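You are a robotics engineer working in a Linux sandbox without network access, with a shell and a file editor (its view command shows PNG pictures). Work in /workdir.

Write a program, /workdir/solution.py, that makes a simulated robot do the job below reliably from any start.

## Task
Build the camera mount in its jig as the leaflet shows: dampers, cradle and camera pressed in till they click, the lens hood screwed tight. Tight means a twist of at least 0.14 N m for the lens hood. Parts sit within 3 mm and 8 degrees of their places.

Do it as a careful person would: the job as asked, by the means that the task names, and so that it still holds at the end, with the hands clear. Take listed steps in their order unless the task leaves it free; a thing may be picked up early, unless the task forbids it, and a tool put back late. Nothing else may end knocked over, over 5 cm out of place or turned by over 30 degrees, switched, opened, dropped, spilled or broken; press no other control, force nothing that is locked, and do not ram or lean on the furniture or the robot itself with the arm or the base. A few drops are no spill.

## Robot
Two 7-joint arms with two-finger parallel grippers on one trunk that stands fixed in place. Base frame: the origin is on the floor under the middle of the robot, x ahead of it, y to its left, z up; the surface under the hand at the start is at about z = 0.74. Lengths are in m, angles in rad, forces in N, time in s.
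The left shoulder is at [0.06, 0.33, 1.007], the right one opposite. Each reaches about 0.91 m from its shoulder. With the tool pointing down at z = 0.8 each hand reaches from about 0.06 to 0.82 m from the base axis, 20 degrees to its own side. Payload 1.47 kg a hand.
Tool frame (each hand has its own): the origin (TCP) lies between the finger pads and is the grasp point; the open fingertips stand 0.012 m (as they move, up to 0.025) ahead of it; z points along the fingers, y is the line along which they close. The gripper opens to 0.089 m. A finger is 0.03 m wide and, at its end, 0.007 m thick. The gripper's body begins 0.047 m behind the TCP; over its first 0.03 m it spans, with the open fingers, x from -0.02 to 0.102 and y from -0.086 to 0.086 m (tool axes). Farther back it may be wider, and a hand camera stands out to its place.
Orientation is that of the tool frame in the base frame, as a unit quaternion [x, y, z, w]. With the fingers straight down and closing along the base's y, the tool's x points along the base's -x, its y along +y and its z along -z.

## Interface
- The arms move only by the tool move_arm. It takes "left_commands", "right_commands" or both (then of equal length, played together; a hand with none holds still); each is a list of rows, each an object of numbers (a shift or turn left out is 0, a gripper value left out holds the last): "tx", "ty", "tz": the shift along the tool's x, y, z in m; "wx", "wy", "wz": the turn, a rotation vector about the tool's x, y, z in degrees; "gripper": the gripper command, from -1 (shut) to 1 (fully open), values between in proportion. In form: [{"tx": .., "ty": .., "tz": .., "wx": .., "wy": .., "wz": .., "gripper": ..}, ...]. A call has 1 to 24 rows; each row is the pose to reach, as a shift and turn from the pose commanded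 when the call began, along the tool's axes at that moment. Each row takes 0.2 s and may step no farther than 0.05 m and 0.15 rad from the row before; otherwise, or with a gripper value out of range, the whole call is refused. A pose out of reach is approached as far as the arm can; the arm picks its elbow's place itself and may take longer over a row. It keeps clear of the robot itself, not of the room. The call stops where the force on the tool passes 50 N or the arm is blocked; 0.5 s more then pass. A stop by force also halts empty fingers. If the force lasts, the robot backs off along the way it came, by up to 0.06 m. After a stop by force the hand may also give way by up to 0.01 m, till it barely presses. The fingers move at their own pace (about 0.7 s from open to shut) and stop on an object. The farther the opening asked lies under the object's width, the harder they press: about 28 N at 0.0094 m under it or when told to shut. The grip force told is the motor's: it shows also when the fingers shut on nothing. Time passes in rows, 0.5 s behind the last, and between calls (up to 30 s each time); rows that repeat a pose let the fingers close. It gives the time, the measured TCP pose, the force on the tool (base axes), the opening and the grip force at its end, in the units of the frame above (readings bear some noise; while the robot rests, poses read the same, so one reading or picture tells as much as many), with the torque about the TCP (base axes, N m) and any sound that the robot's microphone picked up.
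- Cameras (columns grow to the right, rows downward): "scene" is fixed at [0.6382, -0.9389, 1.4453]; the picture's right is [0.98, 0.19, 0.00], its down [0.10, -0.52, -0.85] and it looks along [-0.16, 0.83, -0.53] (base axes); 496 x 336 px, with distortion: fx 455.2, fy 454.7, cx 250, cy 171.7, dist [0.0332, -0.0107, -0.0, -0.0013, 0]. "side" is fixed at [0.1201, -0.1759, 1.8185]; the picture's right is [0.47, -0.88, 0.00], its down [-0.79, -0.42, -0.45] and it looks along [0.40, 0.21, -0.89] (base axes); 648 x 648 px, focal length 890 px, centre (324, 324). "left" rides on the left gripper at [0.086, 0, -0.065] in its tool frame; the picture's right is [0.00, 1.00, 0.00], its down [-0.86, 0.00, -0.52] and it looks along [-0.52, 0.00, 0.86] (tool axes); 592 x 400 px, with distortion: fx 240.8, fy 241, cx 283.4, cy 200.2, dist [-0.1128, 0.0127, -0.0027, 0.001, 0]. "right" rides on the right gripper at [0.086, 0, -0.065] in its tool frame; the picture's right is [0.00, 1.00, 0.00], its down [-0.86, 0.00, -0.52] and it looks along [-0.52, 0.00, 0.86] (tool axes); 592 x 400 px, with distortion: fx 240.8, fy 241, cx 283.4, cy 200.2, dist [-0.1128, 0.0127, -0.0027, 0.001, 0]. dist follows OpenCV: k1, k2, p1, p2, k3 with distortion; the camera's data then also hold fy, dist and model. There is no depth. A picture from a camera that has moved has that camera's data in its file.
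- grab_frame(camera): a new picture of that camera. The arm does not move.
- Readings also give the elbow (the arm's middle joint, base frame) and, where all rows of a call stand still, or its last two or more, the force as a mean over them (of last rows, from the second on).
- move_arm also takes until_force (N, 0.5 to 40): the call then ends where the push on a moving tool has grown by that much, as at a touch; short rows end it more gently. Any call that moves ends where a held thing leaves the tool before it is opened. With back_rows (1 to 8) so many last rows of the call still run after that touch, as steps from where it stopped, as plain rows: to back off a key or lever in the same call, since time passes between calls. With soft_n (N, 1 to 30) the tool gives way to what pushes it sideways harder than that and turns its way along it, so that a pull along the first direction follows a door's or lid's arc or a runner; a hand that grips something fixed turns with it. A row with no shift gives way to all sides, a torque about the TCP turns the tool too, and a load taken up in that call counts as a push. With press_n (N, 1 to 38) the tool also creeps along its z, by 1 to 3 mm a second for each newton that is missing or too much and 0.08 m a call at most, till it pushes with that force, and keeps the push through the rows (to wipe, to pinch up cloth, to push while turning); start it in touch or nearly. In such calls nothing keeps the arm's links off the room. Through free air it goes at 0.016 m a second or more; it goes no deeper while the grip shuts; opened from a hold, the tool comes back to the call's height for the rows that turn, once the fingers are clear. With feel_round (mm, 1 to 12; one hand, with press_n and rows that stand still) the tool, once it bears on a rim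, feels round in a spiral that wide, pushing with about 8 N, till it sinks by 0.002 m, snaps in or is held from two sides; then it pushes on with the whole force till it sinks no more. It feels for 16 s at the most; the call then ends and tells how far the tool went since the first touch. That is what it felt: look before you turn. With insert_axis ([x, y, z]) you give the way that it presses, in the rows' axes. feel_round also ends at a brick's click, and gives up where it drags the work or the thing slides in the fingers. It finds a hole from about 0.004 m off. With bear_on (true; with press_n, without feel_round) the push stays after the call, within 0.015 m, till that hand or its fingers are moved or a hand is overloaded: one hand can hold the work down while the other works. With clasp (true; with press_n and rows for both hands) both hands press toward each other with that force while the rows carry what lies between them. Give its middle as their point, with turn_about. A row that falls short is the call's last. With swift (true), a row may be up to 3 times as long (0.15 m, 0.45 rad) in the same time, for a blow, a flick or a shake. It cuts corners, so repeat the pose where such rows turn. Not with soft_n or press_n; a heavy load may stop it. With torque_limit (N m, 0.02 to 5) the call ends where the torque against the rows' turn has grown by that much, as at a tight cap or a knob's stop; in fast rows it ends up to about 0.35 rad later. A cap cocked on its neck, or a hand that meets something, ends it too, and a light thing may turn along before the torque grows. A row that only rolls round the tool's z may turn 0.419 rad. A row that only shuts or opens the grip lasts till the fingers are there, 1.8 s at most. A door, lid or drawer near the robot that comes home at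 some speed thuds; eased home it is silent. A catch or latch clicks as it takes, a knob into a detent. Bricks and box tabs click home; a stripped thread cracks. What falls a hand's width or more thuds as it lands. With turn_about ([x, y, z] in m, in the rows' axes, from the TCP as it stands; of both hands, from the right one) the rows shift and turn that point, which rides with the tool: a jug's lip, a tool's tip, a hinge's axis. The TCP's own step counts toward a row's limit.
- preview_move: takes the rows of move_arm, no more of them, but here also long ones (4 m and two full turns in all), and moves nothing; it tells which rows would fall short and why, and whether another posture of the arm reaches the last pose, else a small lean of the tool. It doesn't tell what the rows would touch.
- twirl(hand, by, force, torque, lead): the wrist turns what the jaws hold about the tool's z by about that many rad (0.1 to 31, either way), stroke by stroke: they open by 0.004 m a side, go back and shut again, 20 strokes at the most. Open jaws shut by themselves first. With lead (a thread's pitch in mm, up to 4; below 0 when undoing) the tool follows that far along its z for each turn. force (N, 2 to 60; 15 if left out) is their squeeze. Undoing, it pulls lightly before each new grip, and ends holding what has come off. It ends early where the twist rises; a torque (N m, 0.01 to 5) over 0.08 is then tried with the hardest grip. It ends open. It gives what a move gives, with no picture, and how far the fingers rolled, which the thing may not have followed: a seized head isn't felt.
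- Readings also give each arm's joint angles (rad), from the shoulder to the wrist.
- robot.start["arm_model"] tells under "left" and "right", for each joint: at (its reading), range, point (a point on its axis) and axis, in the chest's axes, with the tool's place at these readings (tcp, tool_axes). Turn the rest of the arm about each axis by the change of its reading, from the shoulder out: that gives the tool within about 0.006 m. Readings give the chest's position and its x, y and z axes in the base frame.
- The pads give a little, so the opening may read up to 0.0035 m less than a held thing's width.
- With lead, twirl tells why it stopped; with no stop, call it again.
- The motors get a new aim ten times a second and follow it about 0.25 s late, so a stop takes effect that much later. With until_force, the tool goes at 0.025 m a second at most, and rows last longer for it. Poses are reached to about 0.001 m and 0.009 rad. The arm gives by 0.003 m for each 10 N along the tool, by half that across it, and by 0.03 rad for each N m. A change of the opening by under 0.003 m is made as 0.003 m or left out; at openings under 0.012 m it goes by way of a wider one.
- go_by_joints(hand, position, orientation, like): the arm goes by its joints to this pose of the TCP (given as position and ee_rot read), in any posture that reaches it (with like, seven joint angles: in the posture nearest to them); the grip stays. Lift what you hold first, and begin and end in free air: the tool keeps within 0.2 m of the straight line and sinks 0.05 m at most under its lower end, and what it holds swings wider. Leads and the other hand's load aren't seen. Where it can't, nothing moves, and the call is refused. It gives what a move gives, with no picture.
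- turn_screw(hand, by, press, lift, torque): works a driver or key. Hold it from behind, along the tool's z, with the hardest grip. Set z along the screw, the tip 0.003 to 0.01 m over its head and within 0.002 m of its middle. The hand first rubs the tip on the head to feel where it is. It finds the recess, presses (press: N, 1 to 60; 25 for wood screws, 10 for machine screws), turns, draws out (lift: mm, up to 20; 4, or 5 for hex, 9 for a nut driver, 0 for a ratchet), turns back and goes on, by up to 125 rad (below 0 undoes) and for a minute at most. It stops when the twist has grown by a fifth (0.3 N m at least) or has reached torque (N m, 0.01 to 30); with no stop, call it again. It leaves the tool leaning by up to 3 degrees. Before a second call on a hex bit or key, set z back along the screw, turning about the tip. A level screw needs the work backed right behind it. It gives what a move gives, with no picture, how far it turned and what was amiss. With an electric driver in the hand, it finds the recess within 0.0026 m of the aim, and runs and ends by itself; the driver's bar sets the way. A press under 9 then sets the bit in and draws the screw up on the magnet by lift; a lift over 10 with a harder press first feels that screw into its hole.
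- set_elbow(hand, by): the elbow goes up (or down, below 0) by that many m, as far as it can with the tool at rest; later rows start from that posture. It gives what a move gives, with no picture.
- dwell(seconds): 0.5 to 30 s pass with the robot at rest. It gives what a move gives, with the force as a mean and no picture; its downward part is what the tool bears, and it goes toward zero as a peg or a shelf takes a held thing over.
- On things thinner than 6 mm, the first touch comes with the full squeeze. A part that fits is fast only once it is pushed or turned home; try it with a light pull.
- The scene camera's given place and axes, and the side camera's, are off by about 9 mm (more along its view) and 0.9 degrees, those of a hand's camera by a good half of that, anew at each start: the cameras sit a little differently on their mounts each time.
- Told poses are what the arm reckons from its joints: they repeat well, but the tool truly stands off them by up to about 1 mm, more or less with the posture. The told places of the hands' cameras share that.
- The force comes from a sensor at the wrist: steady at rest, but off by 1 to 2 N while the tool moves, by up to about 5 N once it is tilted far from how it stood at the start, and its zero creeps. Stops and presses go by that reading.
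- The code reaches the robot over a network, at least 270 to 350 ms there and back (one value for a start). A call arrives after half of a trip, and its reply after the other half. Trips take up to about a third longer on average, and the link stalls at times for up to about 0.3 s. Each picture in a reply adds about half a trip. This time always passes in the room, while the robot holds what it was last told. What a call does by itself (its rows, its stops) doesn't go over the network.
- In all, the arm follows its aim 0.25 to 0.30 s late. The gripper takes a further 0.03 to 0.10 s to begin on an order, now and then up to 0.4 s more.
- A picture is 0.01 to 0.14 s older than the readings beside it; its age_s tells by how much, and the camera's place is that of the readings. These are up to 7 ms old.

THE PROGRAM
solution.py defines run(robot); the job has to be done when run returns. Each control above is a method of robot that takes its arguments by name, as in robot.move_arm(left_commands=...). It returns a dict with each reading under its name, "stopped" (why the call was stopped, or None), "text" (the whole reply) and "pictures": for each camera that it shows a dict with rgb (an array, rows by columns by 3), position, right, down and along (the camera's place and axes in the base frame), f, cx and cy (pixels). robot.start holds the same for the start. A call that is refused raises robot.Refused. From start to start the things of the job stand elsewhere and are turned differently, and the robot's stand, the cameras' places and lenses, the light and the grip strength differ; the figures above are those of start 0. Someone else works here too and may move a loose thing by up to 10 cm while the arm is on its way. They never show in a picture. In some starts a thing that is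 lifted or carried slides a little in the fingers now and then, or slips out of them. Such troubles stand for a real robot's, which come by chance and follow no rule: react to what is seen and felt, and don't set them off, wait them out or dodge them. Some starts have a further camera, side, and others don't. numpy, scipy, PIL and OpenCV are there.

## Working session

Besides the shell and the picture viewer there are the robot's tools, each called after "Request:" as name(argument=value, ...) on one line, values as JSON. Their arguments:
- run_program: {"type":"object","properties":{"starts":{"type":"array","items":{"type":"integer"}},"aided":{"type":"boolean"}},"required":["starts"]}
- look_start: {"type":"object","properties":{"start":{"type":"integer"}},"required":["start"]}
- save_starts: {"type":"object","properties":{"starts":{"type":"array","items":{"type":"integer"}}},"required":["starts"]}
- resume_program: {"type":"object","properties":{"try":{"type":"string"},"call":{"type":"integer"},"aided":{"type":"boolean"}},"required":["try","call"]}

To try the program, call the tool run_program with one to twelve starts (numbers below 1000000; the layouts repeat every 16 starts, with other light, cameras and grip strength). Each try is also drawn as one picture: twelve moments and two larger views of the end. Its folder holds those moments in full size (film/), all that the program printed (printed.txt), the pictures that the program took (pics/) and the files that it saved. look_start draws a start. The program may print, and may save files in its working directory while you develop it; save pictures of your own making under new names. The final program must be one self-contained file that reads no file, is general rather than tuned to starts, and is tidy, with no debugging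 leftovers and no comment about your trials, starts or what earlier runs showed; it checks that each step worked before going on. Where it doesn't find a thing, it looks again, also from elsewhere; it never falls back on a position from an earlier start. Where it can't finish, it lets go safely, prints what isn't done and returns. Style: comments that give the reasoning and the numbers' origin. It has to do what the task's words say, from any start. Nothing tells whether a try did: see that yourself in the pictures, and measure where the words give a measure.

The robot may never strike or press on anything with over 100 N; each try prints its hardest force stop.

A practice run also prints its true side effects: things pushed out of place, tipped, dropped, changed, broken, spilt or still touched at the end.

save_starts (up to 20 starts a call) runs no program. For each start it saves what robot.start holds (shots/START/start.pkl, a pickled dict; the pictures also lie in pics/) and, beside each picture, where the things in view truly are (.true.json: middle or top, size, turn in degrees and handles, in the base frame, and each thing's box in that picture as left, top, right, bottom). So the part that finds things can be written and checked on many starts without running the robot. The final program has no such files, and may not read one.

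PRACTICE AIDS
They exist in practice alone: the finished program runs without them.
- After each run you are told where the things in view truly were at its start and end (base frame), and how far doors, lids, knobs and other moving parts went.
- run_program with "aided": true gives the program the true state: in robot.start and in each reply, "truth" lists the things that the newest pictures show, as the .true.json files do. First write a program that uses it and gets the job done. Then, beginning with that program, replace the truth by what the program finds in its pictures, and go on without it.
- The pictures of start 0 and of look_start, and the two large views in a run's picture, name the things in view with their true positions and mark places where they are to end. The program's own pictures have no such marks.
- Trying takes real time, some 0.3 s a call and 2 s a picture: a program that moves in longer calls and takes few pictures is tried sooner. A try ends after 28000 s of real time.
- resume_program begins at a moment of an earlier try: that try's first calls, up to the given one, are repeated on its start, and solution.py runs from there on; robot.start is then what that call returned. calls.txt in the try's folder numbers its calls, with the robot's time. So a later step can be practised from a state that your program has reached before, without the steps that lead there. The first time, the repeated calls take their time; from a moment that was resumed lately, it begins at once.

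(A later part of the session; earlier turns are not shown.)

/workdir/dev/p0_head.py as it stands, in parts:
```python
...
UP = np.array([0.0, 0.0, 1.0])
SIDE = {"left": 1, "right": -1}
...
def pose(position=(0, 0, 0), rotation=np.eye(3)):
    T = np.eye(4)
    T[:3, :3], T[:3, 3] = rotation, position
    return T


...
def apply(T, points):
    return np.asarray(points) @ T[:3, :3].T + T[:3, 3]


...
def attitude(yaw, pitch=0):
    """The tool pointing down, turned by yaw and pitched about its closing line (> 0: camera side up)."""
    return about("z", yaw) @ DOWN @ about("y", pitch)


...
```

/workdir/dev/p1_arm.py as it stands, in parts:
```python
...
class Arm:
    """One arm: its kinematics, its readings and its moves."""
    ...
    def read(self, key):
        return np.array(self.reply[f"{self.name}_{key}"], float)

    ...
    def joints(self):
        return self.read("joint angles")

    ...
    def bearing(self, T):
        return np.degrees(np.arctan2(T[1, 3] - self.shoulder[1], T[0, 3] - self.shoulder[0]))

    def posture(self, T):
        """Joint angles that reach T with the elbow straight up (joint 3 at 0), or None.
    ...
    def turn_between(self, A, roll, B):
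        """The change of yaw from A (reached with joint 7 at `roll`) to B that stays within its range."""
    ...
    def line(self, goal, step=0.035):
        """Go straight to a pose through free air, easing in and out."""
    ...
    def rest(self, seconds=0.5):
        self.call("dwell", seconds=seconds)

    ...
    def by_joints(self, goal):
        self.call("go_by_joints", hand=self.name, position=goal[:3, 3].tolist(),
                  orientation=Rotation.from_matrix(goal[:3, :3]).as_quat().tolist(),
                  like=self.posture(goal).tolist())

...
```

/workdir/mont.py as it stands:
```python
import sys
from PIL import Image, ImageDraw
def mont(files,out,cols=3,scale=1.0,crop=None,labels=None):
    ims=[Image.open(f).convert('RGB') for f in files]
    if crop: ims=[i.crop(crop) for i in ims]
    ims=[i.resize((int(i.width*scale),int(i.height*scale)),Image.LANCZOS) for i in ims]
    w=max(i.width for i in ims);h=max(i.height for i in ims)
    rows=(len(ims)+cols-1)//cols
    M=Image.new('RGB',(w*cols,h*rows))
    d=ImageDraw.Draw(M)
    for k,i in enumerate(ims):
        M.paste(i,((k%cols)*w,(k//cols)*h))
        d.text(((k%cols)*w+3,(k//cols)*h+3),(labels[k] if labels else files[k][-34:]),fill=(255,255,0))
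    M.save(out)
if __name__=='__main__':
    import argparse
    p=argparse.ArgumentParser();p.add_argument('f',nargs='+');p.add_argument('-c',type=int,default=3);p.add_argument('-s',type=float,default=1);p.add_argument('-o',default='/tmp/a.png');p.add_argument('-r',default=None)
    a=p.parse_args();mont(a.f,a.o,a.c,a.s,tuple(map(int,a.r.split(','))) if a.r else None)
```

View /workdir/start0/pics/000_side.png

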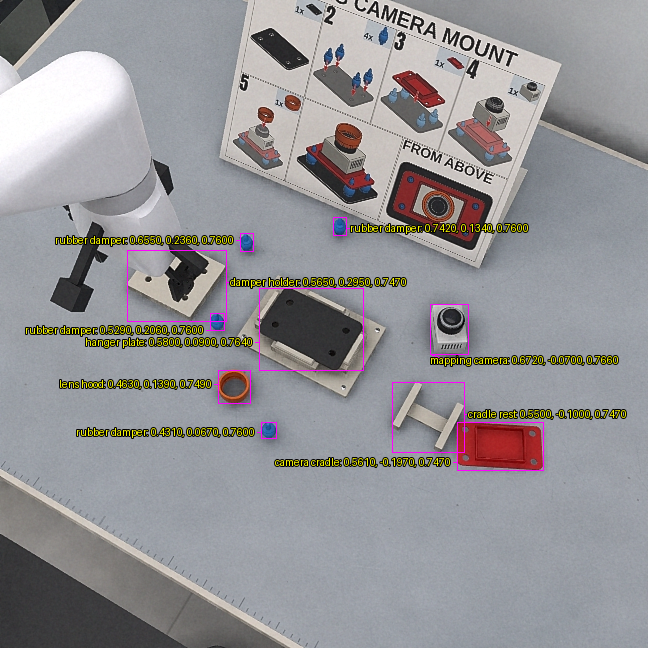

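```bash
cd /workdir; cat > dev/off.py <<'EOF'
# offline helpers: load the parts of the solution as one namespace
import pickle,glob,numpy as np
def load(*parts):
    ns={}
    for p in parts: exec(compile(open(f'/workdir/dev/{p}.py').read(),p,'exec'),ns)
    return ns
class FakeRobot:
    def __init__(s,n=0): s.start=pickle.load(open(f'/workdir/shots/{n}/start.pkl','rb'))
EOF
cat > /tmp/t.py <<'EOF'
import sys; sys.path.insert(0,'/workdir/dev')
from off import *
globals().update(load('p0_head','p1_arm'))
a=Arm(FakeRobot(),'left')
def cam_pose(p,yaw,pitch):
    R=attitude(yaw,pitch); return pose(np.array(p)-R@[0.086,0,-0.065],R)
for p in [(0.5,0.3,1.15),(0.5,0.1,1.15),(0.5,0,1.15),(0.55,0.3,1.12),(0.55,0.05,1.12),(0.62,0.3,1.12),(0.62,0.05,1.12),(0.5,-0.1,1.12)]:
    for yaw,pitch in ((180,20),(180,35),(180,50),(225,20),(135,20)):
        T=cam_pose(p,yaw,pitch); q=a.posture(T)
        print(p,yaw,pitch,T[:3,3].round(3),None if q is None else q.round(2))
EOF
python3 /tmp/t.py; grep -h leaflet -r runs/*/printed.txt | head -3; ls runs/010_start16
```

```text
(0.5, 0.3, 1.15) 180 20 [0.441 0.3   1.06 ] [ 0.09 -0.61  0.    2.43 -0.04  0.97  0.11]
(0.5, 0.3, 1.15) 180 35 [0.467 0.3   1.047] [ 0.09 -0.67  0.    2.64 -0.1   0.56  0.15]
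(0.5, 0.3, 1.15) 180 50 [0.495 0.3   1.042] None
(0.5, 0.3, 1.15) 225 20 [0.459 0.259 1.06 ] [ 0.34 -0.39  0.    2.23 -0.34  1.17  1.24]
(0.5, 0.3, 1.15) 135 20 [0.459 0.341 1.06 ] [-0.18 -0.45  0.    2.28  0.32  1.12 -1.08]
(0.5, 0.1, 1.15) 180 20 [0.441 0.1   1.06 ] [ 0.63 -0.34  0.    2.21 -0.24  0.99  0.74]
(0.5, 0.1, 1.15) 180 35 [0.467 0.1   1.047] [ 0.63 -0.38  0.    2.38 -0.55  0.7   0.97]
(0.5, 0.1, 1.15) 180 50 [0.495 0.1   1.042] [ 0.58 -0.35  0.    2.45 -1.08  0.49  1.42]
(0.5, 0.1, 1.15) 225 20 [0.459 0.059 1.06 ] [ 0.76 -0.02  0.    1.84 -0.36  1.33  1.63]
(0.5, 0.1, 1.15) 135 20 [0.459 0.141 1.06 ] [ 0.38 -0.38  0.    2.26  0.17  0.95 -0.48]
(0.5, 0, 1.15) 180 20 [0.441 0.    1.06 ] [ 0.81 -0.11  0.    1.98 -0.29  1.04  0.93]
(0.5, 0, 1.15) 180 35 [0.467 0.    1.047] [ 0.82 -0.14  0.    2.14 -0.62  0.8   1.18]
(0.5, 0, 1.15) 180 50 [0.495 0.    1.042] [ 0.8  -0.12  0.    2.21 -1.08  0.67  1.56]
(0.5, 0, 1.15) 225 20 [ 0.459 -0.041  1.06 ] [ 0.9   0.24  0.    1.5  -0.35  1.45  1.74]
(0.5, 0, 1.15) 135 20 [0.459 0.041 1.06 ] [ 0.6  -0.22  0.    2.12  0.08  0.9  -0.22]
(0.55, 0.3, 1.12) 180 20 [0.491 0.3   1.03 ] [ 0.08 -0.41  0.    2.38 -0.04  0.83  0.1 ]
(0.55, 0.3, 1.12) 180 35 [0.517 0.3   1.017] [ 0.07 -0.44  0.    2.57 -0.11  0.4   0.16]
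(0.55, 0.3, 1.12) 180 50 [0.545 0.3   1.012] None
(0.55, 0.3, 1.12) 225 20 [0.509 0.259 1.03 ] [ 0.29 -0.22  0.    2.16 -0.35  1.06  1.23]
(0.55, 0.3, 1.12) 135 20 [0.509 0.341 1.03 ] [-0.15 -0.26  0.    2.21  0.33  1.01 -1.09]
(0.55, 0.05, 1.12) 180 20 [0.491 0.05  1.03 ] [ 0.65 -0.09  0.    2.05 -0.27  0.91  0.79]
(0.55, 0.05, 1.12) 180 35 [0.517 0.05  1.017] [ 0.64 -0.11  0.    2.2  -0.62  0.63  1.07]
(0.55, 0.05, 1.12) 180 50 [0.545 0.05  1.012] [ 0.6  -0.07  0.    2.24 -1.2   0.49  1.57]
(0.55, 0.05, 1.12) 225 20 [0.509 0.009 1.03 ] [ 0.76  0.23  0.    1.61 -0.36  1.31  1.64]
(0.55, 0.05, 1.12) 135 20 [0.509 0.091 1.03 ] [ 0.45 -0.14  0.    2.12  0.15  0.83 -0.42]
(0.62, 0.3, 1.12) 180 20 [0.561 0.3   1.03 ] [ 0.07 -0.17  0.    2.16 -0.03  0.8   0.09]
(0.62, 0.3, 1.12) 180 35 [0.587 0.3   1.017] [ 0.06 -0.19  0.    2.35 -0.1   0.37  0.14]
(0.62, 0.3, 1.12) 180 50 [0.615 0.3   1.012] None
(0.62, 0.3, 1.12) 225 20 [0.579 0.259 1.03 ] [ 0.25  0.01  0.    1.92 -0.35  1.05  1.18]
(0.62, 0.3, 1.12) 135 20 [0.579 0.341 1.03 ] [-0.13 -0.03  0.    1.98  0.33  1.   -1.06]
(0.62, 0.05, 1.12) 180 20 [0.561 0.05  1.03 ] [ 0.57  0.1   0.    1.84 -0.23  0.92  0.69]
(0.62, 0.05, 1.12) 180 35 [0.587 0.05  1.017] [ 0.56  0.08  0.    2.01 -0.57  0.6   0.96]
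(0.62, 0.05, 1.12) 180 50 [0.615 0.05  1.012] [ 0.51  0.12  0.    2.04 -1.16  0.42  1.48]
(0.62, 0.05, 1.12) 225 20 [0.579 0.009 1.03 ] [ 0.68  0.43  0.    1.34 -0.36  1.35  1.54]
(0.62, 0.05, 1.12) 135 20 [0.579 0.091 1.03 ] [ 0.39  0.07  0.    1.88  0.17  0.87 -0.49]
(0.5, -0.1, 1.12) 180 20 [ 0.441 -0.1    1.03 ] [ 0.94  0.16  0.    1.74 -0.32  1.05  1.08]
(0.5, -0.1, 1.12) 180 35 [ 0.467 -0.1    1.017] [ 0.96  0.14  0.    1.88 -0.67  0.86  1.34]
(0.5, -0.1, 1.12) 180 50 [ 0.495 -0.1    1.012] [ 0.96  0.17  0.    1.95 -1.09  0.78  1.68]
(0.5, -0.1, 1.12) 225 20 [ 0.459 -0.141  1.03 ] [ 1.    0.59  0.    1.08 -0.34  1.56  1.81]
(0.5, -0.1, 1.12) 135 20 [ 0.459 -0.059  1.03 ] [ 0.77  0.01  0.    1.97  0.01  0.82 -0.02]
{'stopped': None, 'text': 'right hand would fall short: row 1, 2 (row 1: the arm is stretched; short by 0.021 m and 0.0 rad; no clear posture reaches the last pose from here)', 'right hand would fall short': 'row 1, 2 (row 1: the arm is stretched; short by 0.021 m and 0.0 rad; no clear posture reaches the last pose from here)', 'truth': [{'name': 'rubber damper', 'centre': [0.655, 0.236, 0.76], 'size': [0.019, 0.019, 0.04], 'yaw': 63.0, 'tilt': 0, 'foot_top_z': [0.74, 0.78]}, {'name': 'rubber damper', 'centre': [0.431, 0.067, 0.76], 'size': [0.019, 0.019, 0.04], 'yaw': 152.0, 'tilt': 0, 'foot_top_z': [0.74, 0.78]}, {'name': 'rubber damper', 'centre': [0.742, 0.134, 0.76], 'size': [0.019, 0.019, 0.04], 'yaw': 13.0, 'tilt': 0, 'foot_top_z': [0.74, 0.78]}, {'name': 'rubber damper', 'centre': [0.529, 0.206, 0.76], 'size': [0.019, 0.019, 0.04], 'yaw': 10.0, 'tilt': 0, 'foot_top_z': [0.74, 0.78]}, {'name': 'camera cradle', 'centre': [0.561, -0.197, 0.747], 'size': [0.108, 0.058, 0.013], 'yaw': -65.0, 'tilt': 0, 'foot_top_z': [0.74, 0.753]}, {'name': 'mapping camera',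 'centre': [0.672, -0.07, 0.766], 'size': [0.058, 0.04, 0.052], 'yaw': 32.0, 'tilt': 0, 'foot_top_z': [0.74, 0.792]}, {'name': 'lens hood', 'centre': [0.463, 0.139, 0.749], 'size': [0.041, 0.041, 0.018], 'yaw': -135.0, 'tilt': 0, 'foot_top_z': [0.74, 0.758]}, {'name': 'cradle rest', 'centre': [0.55, -0.1, 0.747], 'size': [0.07, 0.068, 0.014], 'yaw': -90.0, 'tilt': 0, 'foot_top_z': [0.74, 0.754]}, {'name': 'hanger plate', 'centre': [0.58, 0.09, 0.764], 'size': [0.122, 0.078, 0.004], 'yaw': -90.0, 'tilt': 0, 'foot_top_z': [0.762, 0.766]}, {'name': 'damper holder', 'centre': [0.565, 0.295, 0.747], 'size': [0.104, 0.092, 0.014], 'yaw': -90.0, 'tilt': 0, 'foot_top_z': [0.74, 0.754]}, {'name': 'mount leaflet', 'centre': [0.874, 0.148, 0.873], 'size': [0.42, 0.193, 0.265], 'yaw': -88.0, 'tilt': 0, 'foot_top_z': [0.74, 1.005]}], 'pictures': {}}
    {'name': 'mount leaflet', 'centre': [0.874, 0.148, 0.873], 'yaw': -88.0, 'tilt': 0, 'foot_top_z': [0.74, 1.005]}
calls.txt
film
film.png
log.pkl
pics
printed.txt
solution.py
```

```bash
cd /workdir; df -h . | tail -1; cat > dev/collect1.py <<'EOF'
import pickle
class View:
    def __init__(s,pic,arm): s.pic=pic
def look_pose(target,yaw,pitch,dist,row,side=0):
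    R=attitude(yaw,pitch); a=np.radians(31.13)+np.arctan((row-200)/241)
    p=np.array([0.086,-side,-0.065])+dist*np.array([-np.sin(a),0,np.cos(a)])
    return pose(target-R@p,R)
def cam_pose(p,yaw,pitch):
    R=attitude(yaw,pitch); return pose(np.array(p)-R@[0.086,0,-0.065],R)
def run(robot):
    A={h:Arm(robot,h) for h in SIDE}; log=[]; seen={}
    def park(a): return pose((0.42,a.side*0.66,1.08),attitude(180+a.side*40))
    def snap(a,tag):
        a.rest(); r=robot.grab_frame(camera=a.name); pic=dict(r['pictures'][a.name])
        pic['rgb']=cv2.imencode('.png',pic['rgb'])[1]
        log.append(dict(tag=tag,cam=a.name,pic=pic,tool=a.tool,gap=a.gap,q=a.joints,truth=r.get('truth')))
        note(r['truth'])
        if abs(a.joints[2])>0.25: print('elbow',tag,a.name,a.joints)
    def note(truth):
        for t in truth: seen[(t['name'],)+tuple(np.round(t['centre'],2))]=t
    note(robot.start['truth'])
    for a in A.values():
        a.by_joints(park(a))
        if a.reply['stopped']: print('park',a.reply['stopped'])
    for a in A.values():
        s=a.side; a.reply=robot.dwell(seconds=0.5)
        for p,pitch in (((0.50,s*0.32,1.15),20),((0.58,s*0.18,1.17),30),((0.50,s*0.04,1.15),20)):
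            a.line(cam_pose(p,180,pitch)); snap(a,'survey')
        a.line(park(a))
    things=list(seen.values()); get=lambda n:[t for t in things if t['name']==n]
    P=np.array(get('hanger plate')[0]['centre'])+[0,0,0.002]
    L=get('mount leaflet')[0]; print('leaflet',L['centre'],L['yaw'],'plate',P)
    ly=np.radians(L['yaw']+90); n=np.array([np.cos(ly),np.sin(ly),0])
    def ok(a,G):
        if a.posture(G) is None: return False
        pts=apply(G,[[0,.06,.02],[0,-.06,.02],[.115,.025,-.06],[.115,-.025,-.06],[0,.09,-.06],[0,-.09,-.06],[-.05,0,-.15],[.11,0,-.16]])
        if pts[:,2].min()<0.803: return False
        d=(pts-L['centre'])@n+0.0965-0.25*(pts[:,2]-0.74); w=abs((pts-L['centre'])@np.cross(UP,n))
        return bool(((d<-0.025)|(w>0.26)).all())
    def go(a,G):
        now=a.tool
        far=abs(a.turn_between(now,a.joints[6],G))>30 or np.linalg.norm(now[:3,3]-G[:3,3])>0.13
        if far and max(now[0,3],G[0,3])>0.6:
            def back(T):
                T=T.copy(); T[0,3]=min(T[0,3],0.58); T[2,3]=max(T[2,3],0.9); return T
            a.line(back(now)); a.line(back(G))
        a.line(G)
    for a in A.values():
        s=a.side; a.reply=robot.dwell(seconds=0.5); b=a.bearing(pose(P))
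        try:
            for turn,opts in ((-125,((0,.22,120),(-15,.2,120))),(-70,((20,.18,170),)),(0,((30,.2,170),)),(60,((-5,.2,150),)),(125,((15,.19,190),(0,.2,190)))):
                for less in (0,20,40):
                    G=next((G for G in (look_pose(P,180+b+s*(turn-np.sign(turn)*less),*o) for o in opts+((10,.2,170),(20,.2,170),(30,.21,170),(35,.23,130))) if ok(a,G)),None)
                    if G is not None: break
                if G is None: print('no calib',a.name,turn); continue
                go(a,G); snap(a,'calib')
            for t in things:
                if t['name'] not in('rubber damper','camera cradle','mapping camera','lens hood') or (t['centre'][1]>0)!=(s>0): continue
                c=np.array(t['centre']); b=a.bearing(pose(c)); done=False
                for pitch,row in ((12,150),(25,150),(35,130)):
                    for turn in (0,-30,30,-60,60,-90,90):
                        Gs=[look_pose(c,180+b+turn,pitch,0.18,row,d) for d in(-0.06,0.06)]
                        if all(ok(a,G) for G in Gs):
                            for G in Gs: go(a,G); snap(a,('close',t['name'],tuple(c)))
                            done=True; break
                    if done: break
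                if not done: print('no close',t['name'],c)
            go(a,park(a))
        except Setback as e: print('ERR',e); break
    pickle.dump(dict(log=log,things=things,model=robot.start['arm_model']),open('log.pkl','wb')); print('t',a.reply['time_s'],len(log))
EOF
cat dev/p0_head.py dev/p1_arm.py dev/collect1.py > solution.py
```

```text
/dev/vda        252G  1.6G   80G   2% /
```

Request:
run_program(starts=[0,2], aided=true)

```text
start 0: the program ran to its end; ended at 195 s after 120 calls; force stops 0; side effects: none; picture: runs/011_start0/film.png
truly, at the start (base frame, m): rubber damper middle [0.655, 0.236, 0.76], turned 63.0 degrees; rubber damper middle [0.431, 0.067, 0.76], turned 152.0 degrees; rubber damper middle [0.742, 0.134, 0.76], turned 13.0 degrees; rubber damper middle [0.529, 0.206, 0.76], turned 10.0 degrees; camera cradle middle [0.561, -0.197, 0.747], turned -65.0 degrees; mapping camera middle [0.672, -0.07, 0.766], turned 32.0 degrees; lens hood middle [0.463, 0.139, 0.749], turned -135.0 degrees; damper holder middle [0.565, 0.295, 0.747], turned -90.0 degrees; hanger plate middle [0.58, 0.09, 0.764], turned -90.0 degrees; cradle rest middle [0.55, -0.1, 0.747], turned -90.0 degrees
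truly, at the end (base frame, m): rubber damper middle [0.655, 0.236, 0.76], turned 63.0 degrees; rubber damper middle [0.431, 0.067, 0.76], turned 152.0 degrees; rubber damper middle [0.742, 0.134, 0.76], turned 13.0 degrees; rubber damper middle [0.529, 0.206, 0.76], turned 10.0 degrees; camera cradle middle [0.561, -0.197, 0.747], turned -65.0 degrees; mapping camera middle [0.672, -0.07, 0.766], turned 32.0 degrees; lens hood middle [0.463, 0.139, 0.749], turned -135.0 degrees
elbow survey left [-0.105 -0.305  0.422  2.22  -0.063  0.703  0.372]
elbow survey left [-0.003 -0.272  0.674  2.093 -0.061  0.988  0.709]
elbow survey right [-0.323 -0.644  0.279  2.433  0.23   0.993 -0.162]
elbow survey right [-0.405 -0.363  0.688  2.218  0.122  0.71   0.23 ]
elbow survey right [-0.351 -0.394  0.951  2.093  0.143  0.991  0.55 ]
leaflet [0.874, 0.148, 0.873] -88.0 plate [0.58  0.09  0.766]
elbow calib left [ 0.159  0.482  0.276  1.562 -0.138  1.122 -2.145]
elbow calib left [ 0.799  0.646 -0.358  1.459  0.014  1.23   2.238]
elbow calib right [ 0.387  0.963  0.574  0.836 -0.469  1.436 -2.054]
elbow calib right [ 0.07   0.789  0.618  1.433 -0.096  0.956 -1.332]
t 194.7 30

start 2: the program ran to its end; ended at 229 s after 134 calls; force stops 0; side effects: none; picture: runs/011_start2/film.png
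truly, at the start (base frame, m): rubber damper middle [0.716, 0.241, 0.76], turned 75.0 degrees; rubber damper middle [0.724, 0.305, 0.76], turned 10.0 degrees; rubber damper middle [0.457, 0.084, 0.76], turned -9.0 degrees; rubber damper middle [0.703, -0.071, 0.76], turned -146.0 degrees; camera cradle middle [0.617, -0.188, 0.76], turned -148.0 degrees; mapping camera middle [0.843, -0.16, 0.766], turned -70.0 degrees; lens hood middle [0.528, -0.048, 0.749], turned 111.0 degrees; damper holder middle [0.615, 0.245, 0.747], turned -90.0 degrees; cradle rest middle [0.6, -0.15, 0.747], turned -90.0 degrees; hanger plate middle [0.63, 0.04, 0.764], turned -90.0 degrees
truly, at the end (base frame, m): rubber damper middle [0.716, 0.241, 0.76], turned 75.0 degrees; rubber damper middle [0.724, 0.305, 0.76], turned 10.0 degrees; rubber damper middle [0.457, 0.084, 0.76], turned -9.0 degrees; rubber damper middle [0.703, -0.071, 0.76], turned -146.0 degrees; camera cradle middle [0.617, -0.188, 0.76], turned -148.0 degrees; mapping camera middle [0.843, -0.16, 0.766], turned -70.0 degrees; lens hood middle [0.528, -0.048, 0.749], turned 111.0 degrees
elbow survey left [-0.171 -0.319  0.48   2.227 -0.016  0.696  0.33 ]
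elbow survey left [-0.126 -0.298  0.777  2.089 -0.005  0.991  0.667]
elbow survey right [-0.126 -0.311  0.442  2.225 -0.047  0.7    0.36 ]
elbow survey right [-0.028 -0.281  0.695  2.096 -0.051  0.984  0.698]
leaflet [0.886, 0.121, 0.873] -93.0 plate [0.63  0.04  0.766]
elbow calib left [ 0.194  0.766  0.384  1.131 -0.271  1.295 -2.1  ]
elbow calib left [ 0.014  0.625  0.358  1.59   0.178  0.904 -1.497]
elbow calib left [ 6.950e-01  9.410e-01 -2.550e-01  9.350e-01  2.000e-03  1.447e+00
  2.239e+00]
elbow ('close', 'rubber damper', (np.float64(0.724), np.float64(0.305), np.float64(0.76))) left [ 0.18   0.497 -0.278  1.777  0.239  0.689 -0.264]
elbow ('close', 'rubber damper', (np.float64(0.724), np.float64(0.305), np.float64(0.76))) left [ 0.412  0.503 -0.305  1.782  0.188  0.677 -0.014]
elbow calib right [ 0.363  0.74   0.412  1.264 -0.56   1.108 -1.861]
elbow calib right [ 0.075  0.789  0.483  1.365  0.009  0.976 -1.388]
elbow ('close', 'lens hood', (np.float64(0.528), np.float64(-0.048), np.float64(0.749))) right [ 0.15   0.192  0.513  2.286 -0.241  0.489  0.297]
elbow ('close', 'lens hood', (np.float64(0.528), np.float64(-0.048), np.float64(0.749))) right [-0.047  0.185  0.461  2.29  -0.112  0.48  -0.051]
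t 228.3 30
```

```bash
cd /workdir; ls runs/011_start2/pics | head -40; python3 mont.py $(ls runs/011_start2/pics/*.png | grep -v 000_ | head -6) -c 3 -s 1
```

```text
000_left.json
000_left.png
000_right.json
000_right.png
000_scene.json
000_scene.png
000_side.json
000_side.png
008_left.json
008_left.png
011_left.json
011_left.png
015_left.json
015_left.png
022_right.json
022_right.png
025_right.json
025_right.png
029_right.json
029_right.png
040_left.json
040_left.png
046_left.json
046_left.png
053_left.json
053_left.png
059_left.json
059_left.png
065_left.json
065_left.png
072_left.json
072_left.png
075_left.json
075_left.png
082_left.json
082_left.png
085_left.json
085_left.png
091_left.json
091_left.png
```

View /tmp/a.png

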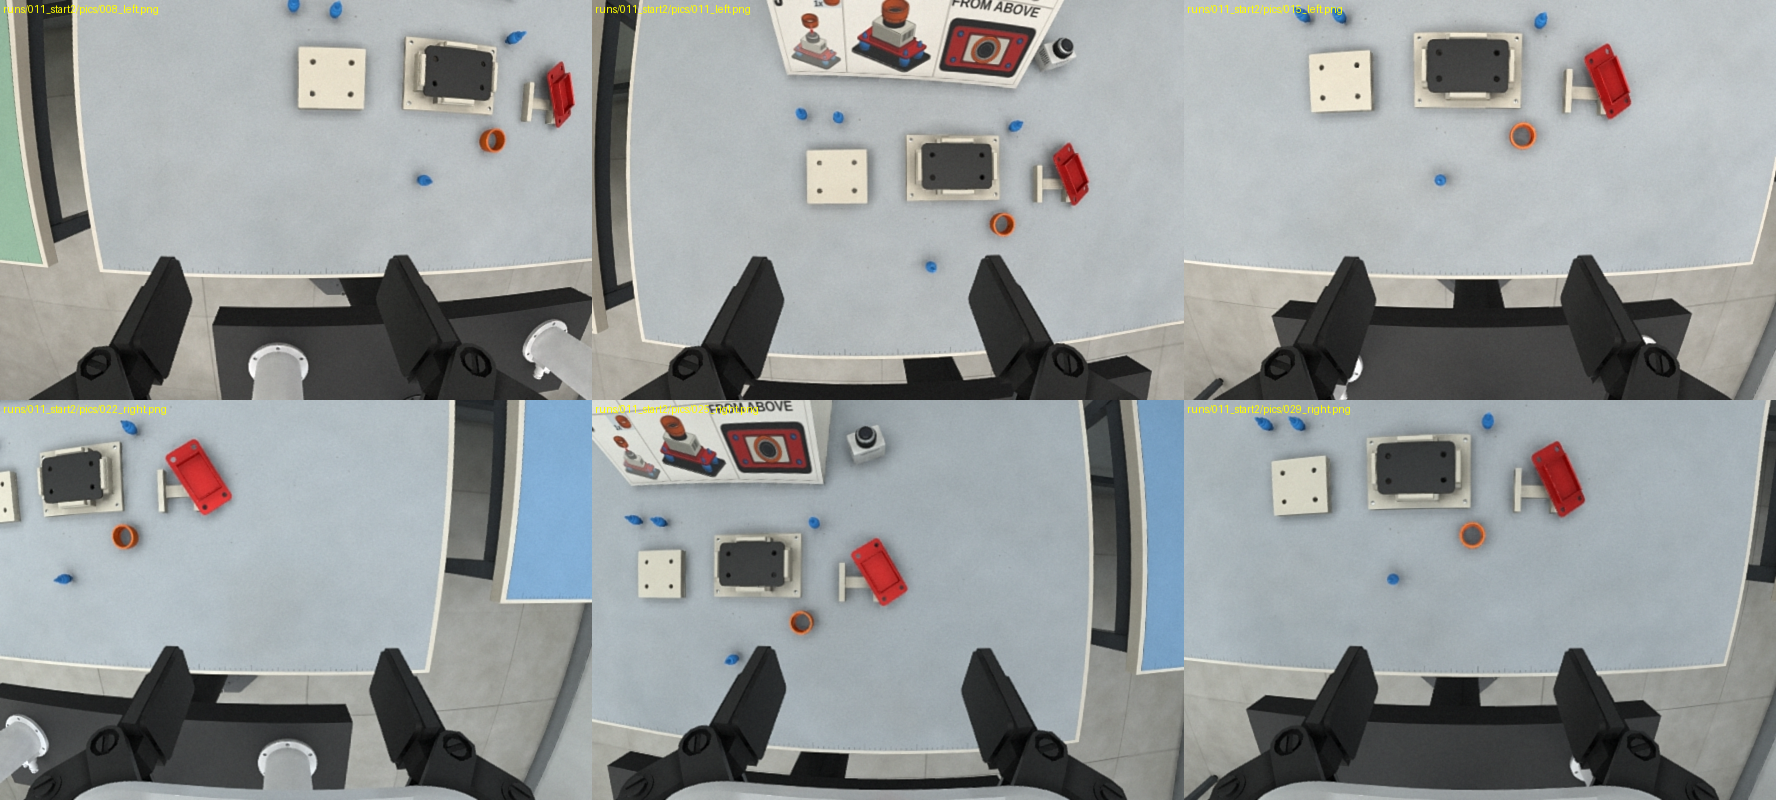

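```bash
cd /workdir; python3 mont.py $(ls runs/011_start2/pics/*.png | grep -v 000_ | tail -n +7) -c 5 -s 0.66
```

```text
(no output)
```

View /tmp/a.png

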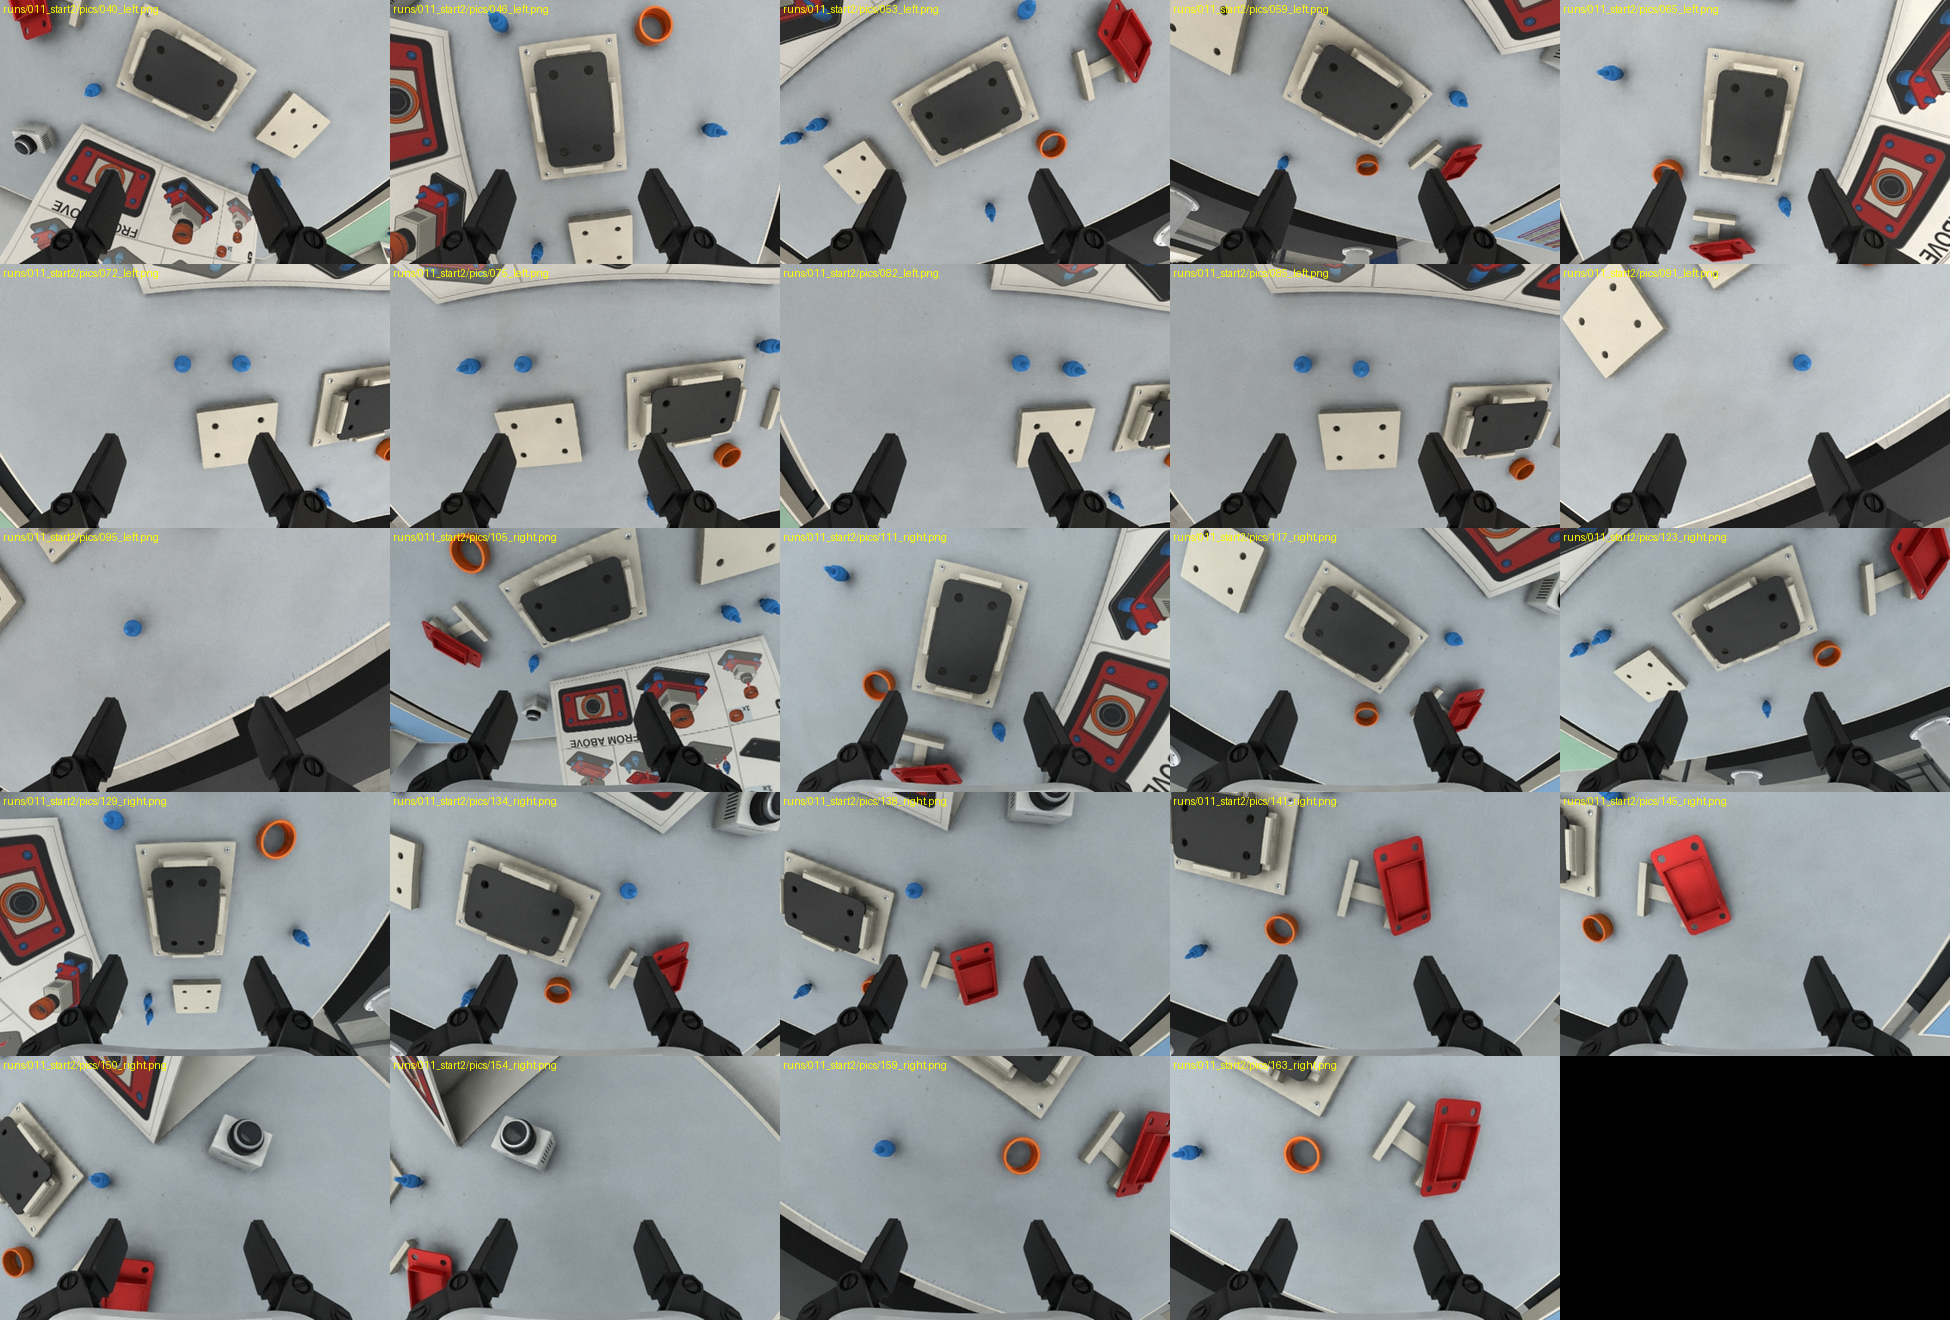

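```bash
cd /workdir; sed -i 's/for p,pitch in (((0.50,s\*0.32,1.15),20),((0.58,s\*0.18,1.17),30),((0.50,s\*0.04,1.15),20)):/for p,pitch in (((0.56,s*0.30,1.17),30),((0.56,s*0.06,1.17),34)):/; /elbow/d' dev/collect1.py; grep -n "for p,pitch" dev/collect1.py; cat dev/p0_head.py dev/p1_arm.py dev/collect1.py > solution.py
```

```text
26:        for p,pitch in (((0.56,s*0.30,1.17),30),((0.56,s*0.06,1.17),34)):
```

Request:
run_program(starts=[35,52,69,87,106,123,140,158,168,189], aided=true)

```text
start 35: the program ran to its end; ended at 193 s after 110 calls; force stops 0; side effects: none; picture: runs/012_start35/film.png
truly, at the start (base frame, m): rubber damper middle [0.667, 0.042, 0.76], turned -12.0 degrees; rubber damper middle [0.701, -0.109, 0.76], turned 90.0 degrees; rubber damper middle [0.558, 0.197, 0.76], turned 61.0 degrees; rubber damper middle [0.467, -0.041, 0.76], turned -52.0 degrees; camera cradle middle [0.543, -0.256, 0.76], turned -158.0 degrees; mapping camera middle [0.695, -0.176, 0.766], turned 28.0 degrees; lens hood middle [0.676, -0.269, 0.749], turned 30.0 degrees; cradle rest middle [0.565, -0.287, 0.747], turned -85.0 degrees; hanger plate middle [0.58, -0.11, 0.764], turned -90.0 degrees; damper holder middle [0.565, 0.095, 0.747], turned -90.0 degrees
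truly, at the end (base frame, m): rubber damper middle [0.667, 0.042, 0.76], turned -12.0 degrees; rubber damper middle [0.701, -0.109, 0.76], turned 90.0 degrees; rubber damper middle [0.558, 0.197, 0.76], turned 61.0 degrees; rubber damper middle [0.467, -0.041, 0.76], turned -52.0 degrees; camera cradle middle [0.543, -0.256, 0.76], turned -158.0 degrees; mapping camera middle [0.695, -0.176, 0.766], turned 28.0 degrees; lens hood middle [0.676, -0.269, 0.749], turned 30.0 degrees
leaflet [0.875, -0.101, 0.873] -94.0 plate [ 0.58  -0.11   0.766]
t 193.2 28

start 52: the program crashed; ended at 40 s after 18 calls; force stops 0; side effects: none; picture: runs/012_start52/film.png
truly, at the start (base frame, m): rubber damper middle [0.743, 0.3, 0.76], turned 115.0 degrees; rubber damper middle [0.44, 0.162, 0.76], turned 83.0 degrees; rubber damper middle [0.759, 0.397, 0.76], turned -15.0 degrees; rubber damper middle [0.524, 0.126, 0.76], turned -16.0 degrees; camera cradle middle [0.655, -0.262, 0.747], turned 99.0 degrees; mapping camera middle [0.801, -0.187, 0.766], turned 159.0 degrees; lens hood middle [0.728, 0.083, 0.749], turned 7.0 degrees; cradle rest middle [0.6, -0.1, 0.747], turned -90.0 degrees; hanger plate middle [0.63, 0.09, 0.764], turned -90.0 degrees
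truly, at the end (base frame, m): rubber damper middle [0.743, 0.3, 0.76], turned 115.0 degrees; rubber damper middle [0.44, 0.162, 0.76], turned 83.0 degrees; rubber damper middle [0.759, 0.397, 0.76], turned -15.0 degrees; rubber damper middle [0.524, 0.126, 0.76], turned -16.0 degrees; camera cradle middle [0.655, -0.262, 0.747], turned 99.0 degrees; mapping camera middle [0.801, -0.187, 0.766], turned 159.0 degrees; lens hood middle [0.728, 0.083, 0.749], turned 7.0 degrees
Traceback (most recent call last):
  File "solution.py", line 302, in run
    L=get('mount leaflet')[0]; print('leaflet',L['centre'],L['yaw'],'plate',P)
      ~~~~~~~~~~~~~~~~~~~~^^^
IndexError: list index out of range

start 69: the program crashed; ended at 38 s after 18 calls; force stops 0; side effects: none; picture: runs/012_start69/film.png
truly, at the start (base frame, m): rubber damper middle [0.734, -0.183, 0.76], turned 153.0 degrees; rubber damper middle [0.657, -0.18, 0.76], turned -96.0 degrees; rubber damper middle [0.707, 0.2, 0.76], turned 80.0 degrees; rubber damper middle [0.55, -0.184, 0.76], turned 9.0 degrees; camera cradle middle [0.497, 0.006, 0.747], turned 25.0 degrees; mapping camera middle [0.685, -0.252, 0.766], turned -40.0 degrees; lens hood middle [0.771, -0.003, 0.749], turned -31.0 degrees; damper holder middle [0.615, 0.145, 0.747], turned -90.0 degrees; hanger plate middle [0.63, -0.06, 0.764], turned -90.0 degrees; cradle rest middle [0.6, -0.25, 0.747], turned -90.0 degrees
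truly, at the end (base frame, m): rubber damper middle [0.734, -0.183, 0.76], turned 153.0 degrees; rubber damper middle [0.657, -0.18, 0.76], turned -96.0 degrees; rubber damper middle [0.707, 0.2, 0.76], turned 80.0 degrees; rubber damper middle [0.55, -0.184, 0.76], turned 9.0 degrees; camera cradle middle [0.497, 0.006, 0.747], turned 25.0 degrees; mapping camera middle [0.685, -0.252, 0.766], turned -40.0 degrees; lens hood middle [0.771, -0.003, 0.749], turned -31.0 degrees
Traceback (most recent call last):
  File "solution.py", line 302, in run
    L=get('mount leaflet')[0]; print('leaflet',L['centre'],L['yaw'],'plate',P)
      ~~~~~~~~~~~~~~~~~~~~^^^
IndexError: list index out of range

start 87: the program crashed; ended at 39 s after 18 calls; force stops 0; side effects: none; picture: runs/012_start87/film.png
truly, at the start (base frame, m): rubber damper middle [0.55, 0.105, 0.76], turned 72.0 degrees; rubber damper middle [0.508, 0.15, 0.76], turned 32.0 degrees; rubber damper middle [0.729, -0.101, 0.76], turned -68.0 degrees; rubber damper middle [0.56, 0.15, 0.76], turned -98.0 degrees; camera cradle middle [0.581, -0.157, 0.756], turned -36.0 degrees; mapping camera middle [0.777, -0.197, 0.766], turned -82.0 degrees; lens hood middle [0.675, 0.374, 0.749], turned -59.0 degrees; cradle rest middle [0.633, -0.195, 0.747], turned -106.0 degrees; hanger plate middle [0.68, 0.04, 0.764], turned -90.0 degrees
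truly, at the end (base frame, m): rubber damper middle [0.55, 0.105, 0.76], turned 72.0 degrees; rubber damper middle [0.508, 0.15, 0.76], turned 32.0 degrees; rubber damper middle [0.729, -0.101, 0.76], turned -68.0 degrees; rubber damper middle [0.56, 0.15, 0.76], turned -98.0 degrees; camera cradle middle [0.581, -0.157, 0.756], turned -36.0 degrees; mapping camera middle [0.777, -0.197, 0.766], turned -82.0 degrees; lens hood middle [0.675, 0.374, 0.749], turned -59.0 degrees
Traceback (most recent call last):
  File "solution.py", line 302, in run
    L=get('mount leaflet')[0]; print('leaflet',L['centre'],L['yaw'],'plate',P)
      ~~~~~~~~~~~~~~~~~~~~^^^
IndexError: list index out of range

start 106: the program ran to its end; ended at 192 s after 111 calls; force stops 0; side effects: none; picture: runs/012_start106/film.png
truly, at the start (base frame, m): rubber damper middle [0.44, 0.231, 0.76], turned -40.0 degrees; rubber damper middle [0.471, 0.074, 0.76], turned -103.0 degrees; rubber damper middle [0.437, 0.008, 0.76], turned 154.0 degrees; rubber damper middle [0.483, -0.08, 0.76], turned -59.0 degrees; camera cradle middle [0.553, -0.224, 0.757], turned -142.0 degrees; mapping camera middle [0.674, -0.311, 0.766], turned 150.0 degrees; lens hood middle [0.696, 0.147, 0.749], turned -144.0 degrees; cradle rest middle [0.566, -0.166, 0.747], turned -115.0 degrees; hanger plate middle [0.58, -0.01, 0.764], turned -90.0 degrees; damper holder middle [0.565, 0.195, 0.747], turned -90.0 degrees
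truly, at the end (base frame, m): rubber damper middle [0.44, 0.231, 0.76], turned -40.0 degrees; rubber damper middle [0.471, 0.074, 0.76], turned -103.0 degrees; rubber damper middle [0.437, 0.008, 0.76], turned 154.0 degrees; rubber damper middle [0.483, -0.08, 0.76], turned -59.0 degrees; camera cradle middle [0.553, -0.224, 0.757], turned -142.0 degrees; mapping camera middle [0.674, -0.311, 0.766], turned 150.0 degrees; lens hood middle [0.696, 0.147, 0.749], turned -144.0 degrees
leaflet [0.88, 0.04, 0.873] -95.0 plate [ 0.58  -0.01   0.766]
t 191.8 28

start 123: the program ran to its end; ended at 204 s after 117 calls; force stops 0; side effects: none; picture: runs/012_start123/film.png
truly, at the start (base frame, m): rubber damper middle [0.389, 0.09, 0.76], turned 135.0 degrees; rubber damper middle [0.692, 0.105, 0.76], turned -175.0 degrees; rubber damper middle [0.492, -0.065, 0.749], turned 79.0 degrees; rubber damper middle [0.744, -0.143, 0.76], turned -12.0 degrees; camera cradle middle [0.393, -0.169, 0.747], turned -82.0 degrees; mapping camera middle [0.693, -0.025, 0.766], turned 176.0 degrees; lens hood middle [0.408, -0.038, 0.749], turned -47.0 degrees; cradle rest middle [0.55, -0.25, 0.747], turned -90.0 degrees; hanger plate middle [0.58, -0.06, 0.764], turned -90.0 degrees; damper holder middle [0.565, 0.145, 0.747], turned -90.0 degrees
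truly, at the end (base frame, m): rubber damper middle [0.389, 0.09, 0.76], turned 135.0 degrees; rubber damper middle [0.692, 0.105, 0.76], turned -175.0 degrees; rubber damper middle [0.492, -0.065, 0.749], turned 79.0 degrees; rubber damper middle [0.744, -0.143, 0.76], turned -12.0 degrees; camera cradle middle [0.393, -0.169, 0.747], turned -82.0 degrees; mapping camera middle [0.693, -0.025, 0.766], turned 176.0 degrees; lens hood middle [0.408, -0.038, 0.749], turned -47.0 degrees
leaflet [0.879, -0.031, 0.873] -89.0 plate [ 0.58  -0.06   0.766]
t 204.3 28

start 140: the program ran to its end; ended at 201 s after 117 calls; force stops 0; side effects: none; picture: runs/012_start140/film.png
truly, at the start (base frame, m): rubber damper middle [0.666, 0.096, 0.749], turned -119.0 degrees; rubber damper middle [0.491, 0.304, 0.76], turned 43.0 degrees; rubber damper middle [0.441, -0.038, 0.76], turned 40.0 degrees; rubber damper middle [0.723, 0.01, 0.76], turned 128.0 degrees; camera cradle middle [0.687, -0.24, 0.747], turned -3.0 degrees; mapping camera middle [0.675, -0.386, 0.766], turned 16.0 degrees; lens hood middle [0.485, 0.032, 0.749], turned -63.0 degrees; cradle rest middle [0.55, -0.25, 0.747], turned -90.0 degrees; damper holder middle [0.601, 0.133, 0.747], turned -118.0 degrees; hanger plate middle [0.58, -0.06, 0.764], turned -90.0 degrees
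truly, at the end (base frame, m): rubber damper middle [0.666, 0.096, 0.749], turned -119.0 degrees; rubber damper middle [0.491, 0.304, 0.76], turned 43.0 degrees; rubber damper middle [0.441, -0.038, 0.76], turned 40.0 degrees; rubber damper middle [0.723, 0.01, 0.76], turned 128.0 degrees; camera cradle middle [0.687, -0.24, 0.747], turned -3.0 degrees; mapping camera middle [0.675, -0.386, 0.766], turned 16.0 degrees; lens hood middle [0.485, 0.032, 0.749], turned -63.0 degrees
leaflet [0.89, -0.017, 0.873] -80.0 plate [ 0.58  -0.06   0.766]
t 200.8 28

start 158: the program ran to its end; ended at 209 s after 118 calls; force stops 0; side effects: none; picture: runs/012_start158/film.png
truly, at the start (base frame, m): rubber damper middle [0.687, 0.363, 0.76], turned -121.0 degrees; rubber damper middle [0.511, 0.282, 0.76], turned 165.0 degrees; rubber damper middle [0.404, 0.205, 0.749], turned 179.0 degrees; rubber damper middle [0.567, 0.315, 0.76], turned -29.0 degrees; camera cradle middle [0.685, -0.226, 0.747], turned 3.0 degrees; mapping camera middle [0.688, 0.123, 0.766], turned -113.0 degrees; lens hood middle [0.631, -0.089, 0.749], turned -7.0 degrees; cradle rest middle [0.55, -0.15, 0.747], turned -90.0 degrees; damper holder middle [0.43, 0.127, 0.747], turned -87.0 degrees; hanger plate middle [0.58, 0.04, 0.764], turned -90.0 degrees
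truly, at the end (base frame, m): rubber damper middle [0.687, 0.363, 0.76], turned -121.0 degrees; rubber damper middle [0.511, 0.282, 0.76], turned 165.0 degrees; rubber damper middle [0.404, 0.205, 0.749], turned 179.0 degrees; rubber damper middle [0.567, 0.315, 0.76], turned -29.0 degrees; camera cradle middle [0.685, -0.226, 0.747], turned 3.0 degrees; mapping camera middle [0.688, 0.123, 0.766], turned -113.0 degrees; lens hood middle [0.631, -0.089, 0.749], turned -7.0 degrees
leaflet [0.867, 0.067, 0.873] -81.0 plate [0.58  0.04  0.766]
t 208.4 28

start 168: the program ran to its end; ended at 205 s after 125 calls; force stops 0; side effects: none; picture: runs/012_start168/film.png
truly, at the start (base frame, m): rubber damper middle [0.736, -0.131, 0.76], turned 73.0 degrees; rubber damper middle [0.73, -0.195, 0.76], turned -127.0 degrees; rubber damper middle [0.725, -0.085, 0.76], turned 39.0 degrees; rubber damper middle [0.749, -0.026, 0.76], turned 48.0 degrees; camera cradle middle [0.45, -0.124, 0.747], turned -151.0 degrees; mapping camera middle [0.702, -0.36, 0.766], turned 149.0 degrees; lens hood middle [0.494, 0.102, 0.749], turned -147.0 degrees; cradle rest middle [0.6, -0.3, 0.747], turned -90.0 degrees; hanger plate middle [0.63, -0.11, 0.764], turned -90.0 degrees; damper holder middle [0.615, 0.095, 0.747], turned -90.0 degrees
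truly, at the end (base frame, m): rubber damper middle [0.736, -0.131, 0.76], turned 73.0 degrees; rubber damper middle [0.73, -0.195, 0.76], turned -127.0 degrees; rubber damper middle [0.725, -0.085, 0.76], turned 39.0 degrees; rubber damper middle [0.749, -0.026, 0.76], turned 48.0 degrees; camera cradle middle [0.45, -0.124, 0.747], turned -151.0 degrees; mapping camera middle [0.702, -0.36, 0.766], turned 149.0 degrees; lens hood middle [0.494, 0.102, 0.749], turned -147.0 degrees
leaflet [0.881, -0.233, 0.873] -90.0 plate [ 0.63  -0.11   0.766]
no calib left 125
t 204.4 27

start 189: the program crashed; ended at 38 s after 18 calls; force stops 0; side effects: none; picture: runs/012_start189/film.png
truly, at the start (base frame, m): rubber damper middle [0.69, 0.198, 0.76], turned -4.0 degrees; rubber damper middle [0.737, 0.011, 0.76], turned 64.0 degrees; rubber damper middle [0.674, 0.357, 0.76], turned -33.0 degrees; rubber damper middle [0.756, 0.139, 0.76], turned -135.0 degrees; camera cradle middle [0.496, 0.088, 0.747], turned -172.0 degrees; mapping camera middle [0.752, -0.062, 0.766], turned -106.0 degrees; lens hood middle [0.519, -0.031, 0.749], turned -127.0 degrees; cradle rest middle [0.6, -0.15, 0.747], turned -90.0 degrees; damper holder middle [0.615, 0.245, 0.747], turned -90.0 degrees; hanger plate middle [0.63, 0.04, 0.764], turned -90.0 degrees
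truly, at the end (base frame, m): rubber damper middle [0.69, 0.198, 0.76], turned -4.0 degrees; rubber damper middle [0.737, 0.011, 0.76], turned 64.0 degrees; rubber damper middle [0.674, 0.357, 0.76], turned -33.0 degrees; rubber damper middle [0.756, 0.139, 0.76], turned -135.0 degrees; camera cradle middle [0.496, 0.088, 0.747], turned -172.0 degrees; mapping camera middle [0.752, -0.062, 0.766], turned -106.0 degrees; lens hood middle [0.519, -0.031, 0.749], turned -127.0 degrees
Traceback (most recent call last):
  File "solution.py", line 302, in run
    L=get('mount leaflet')[0]; print('leaflet',L['centre'],L['yaw'],'plate',P)
      ~~~~~~~~~~~~~~~~~~~~^^^
IndexError: list index out of range
```

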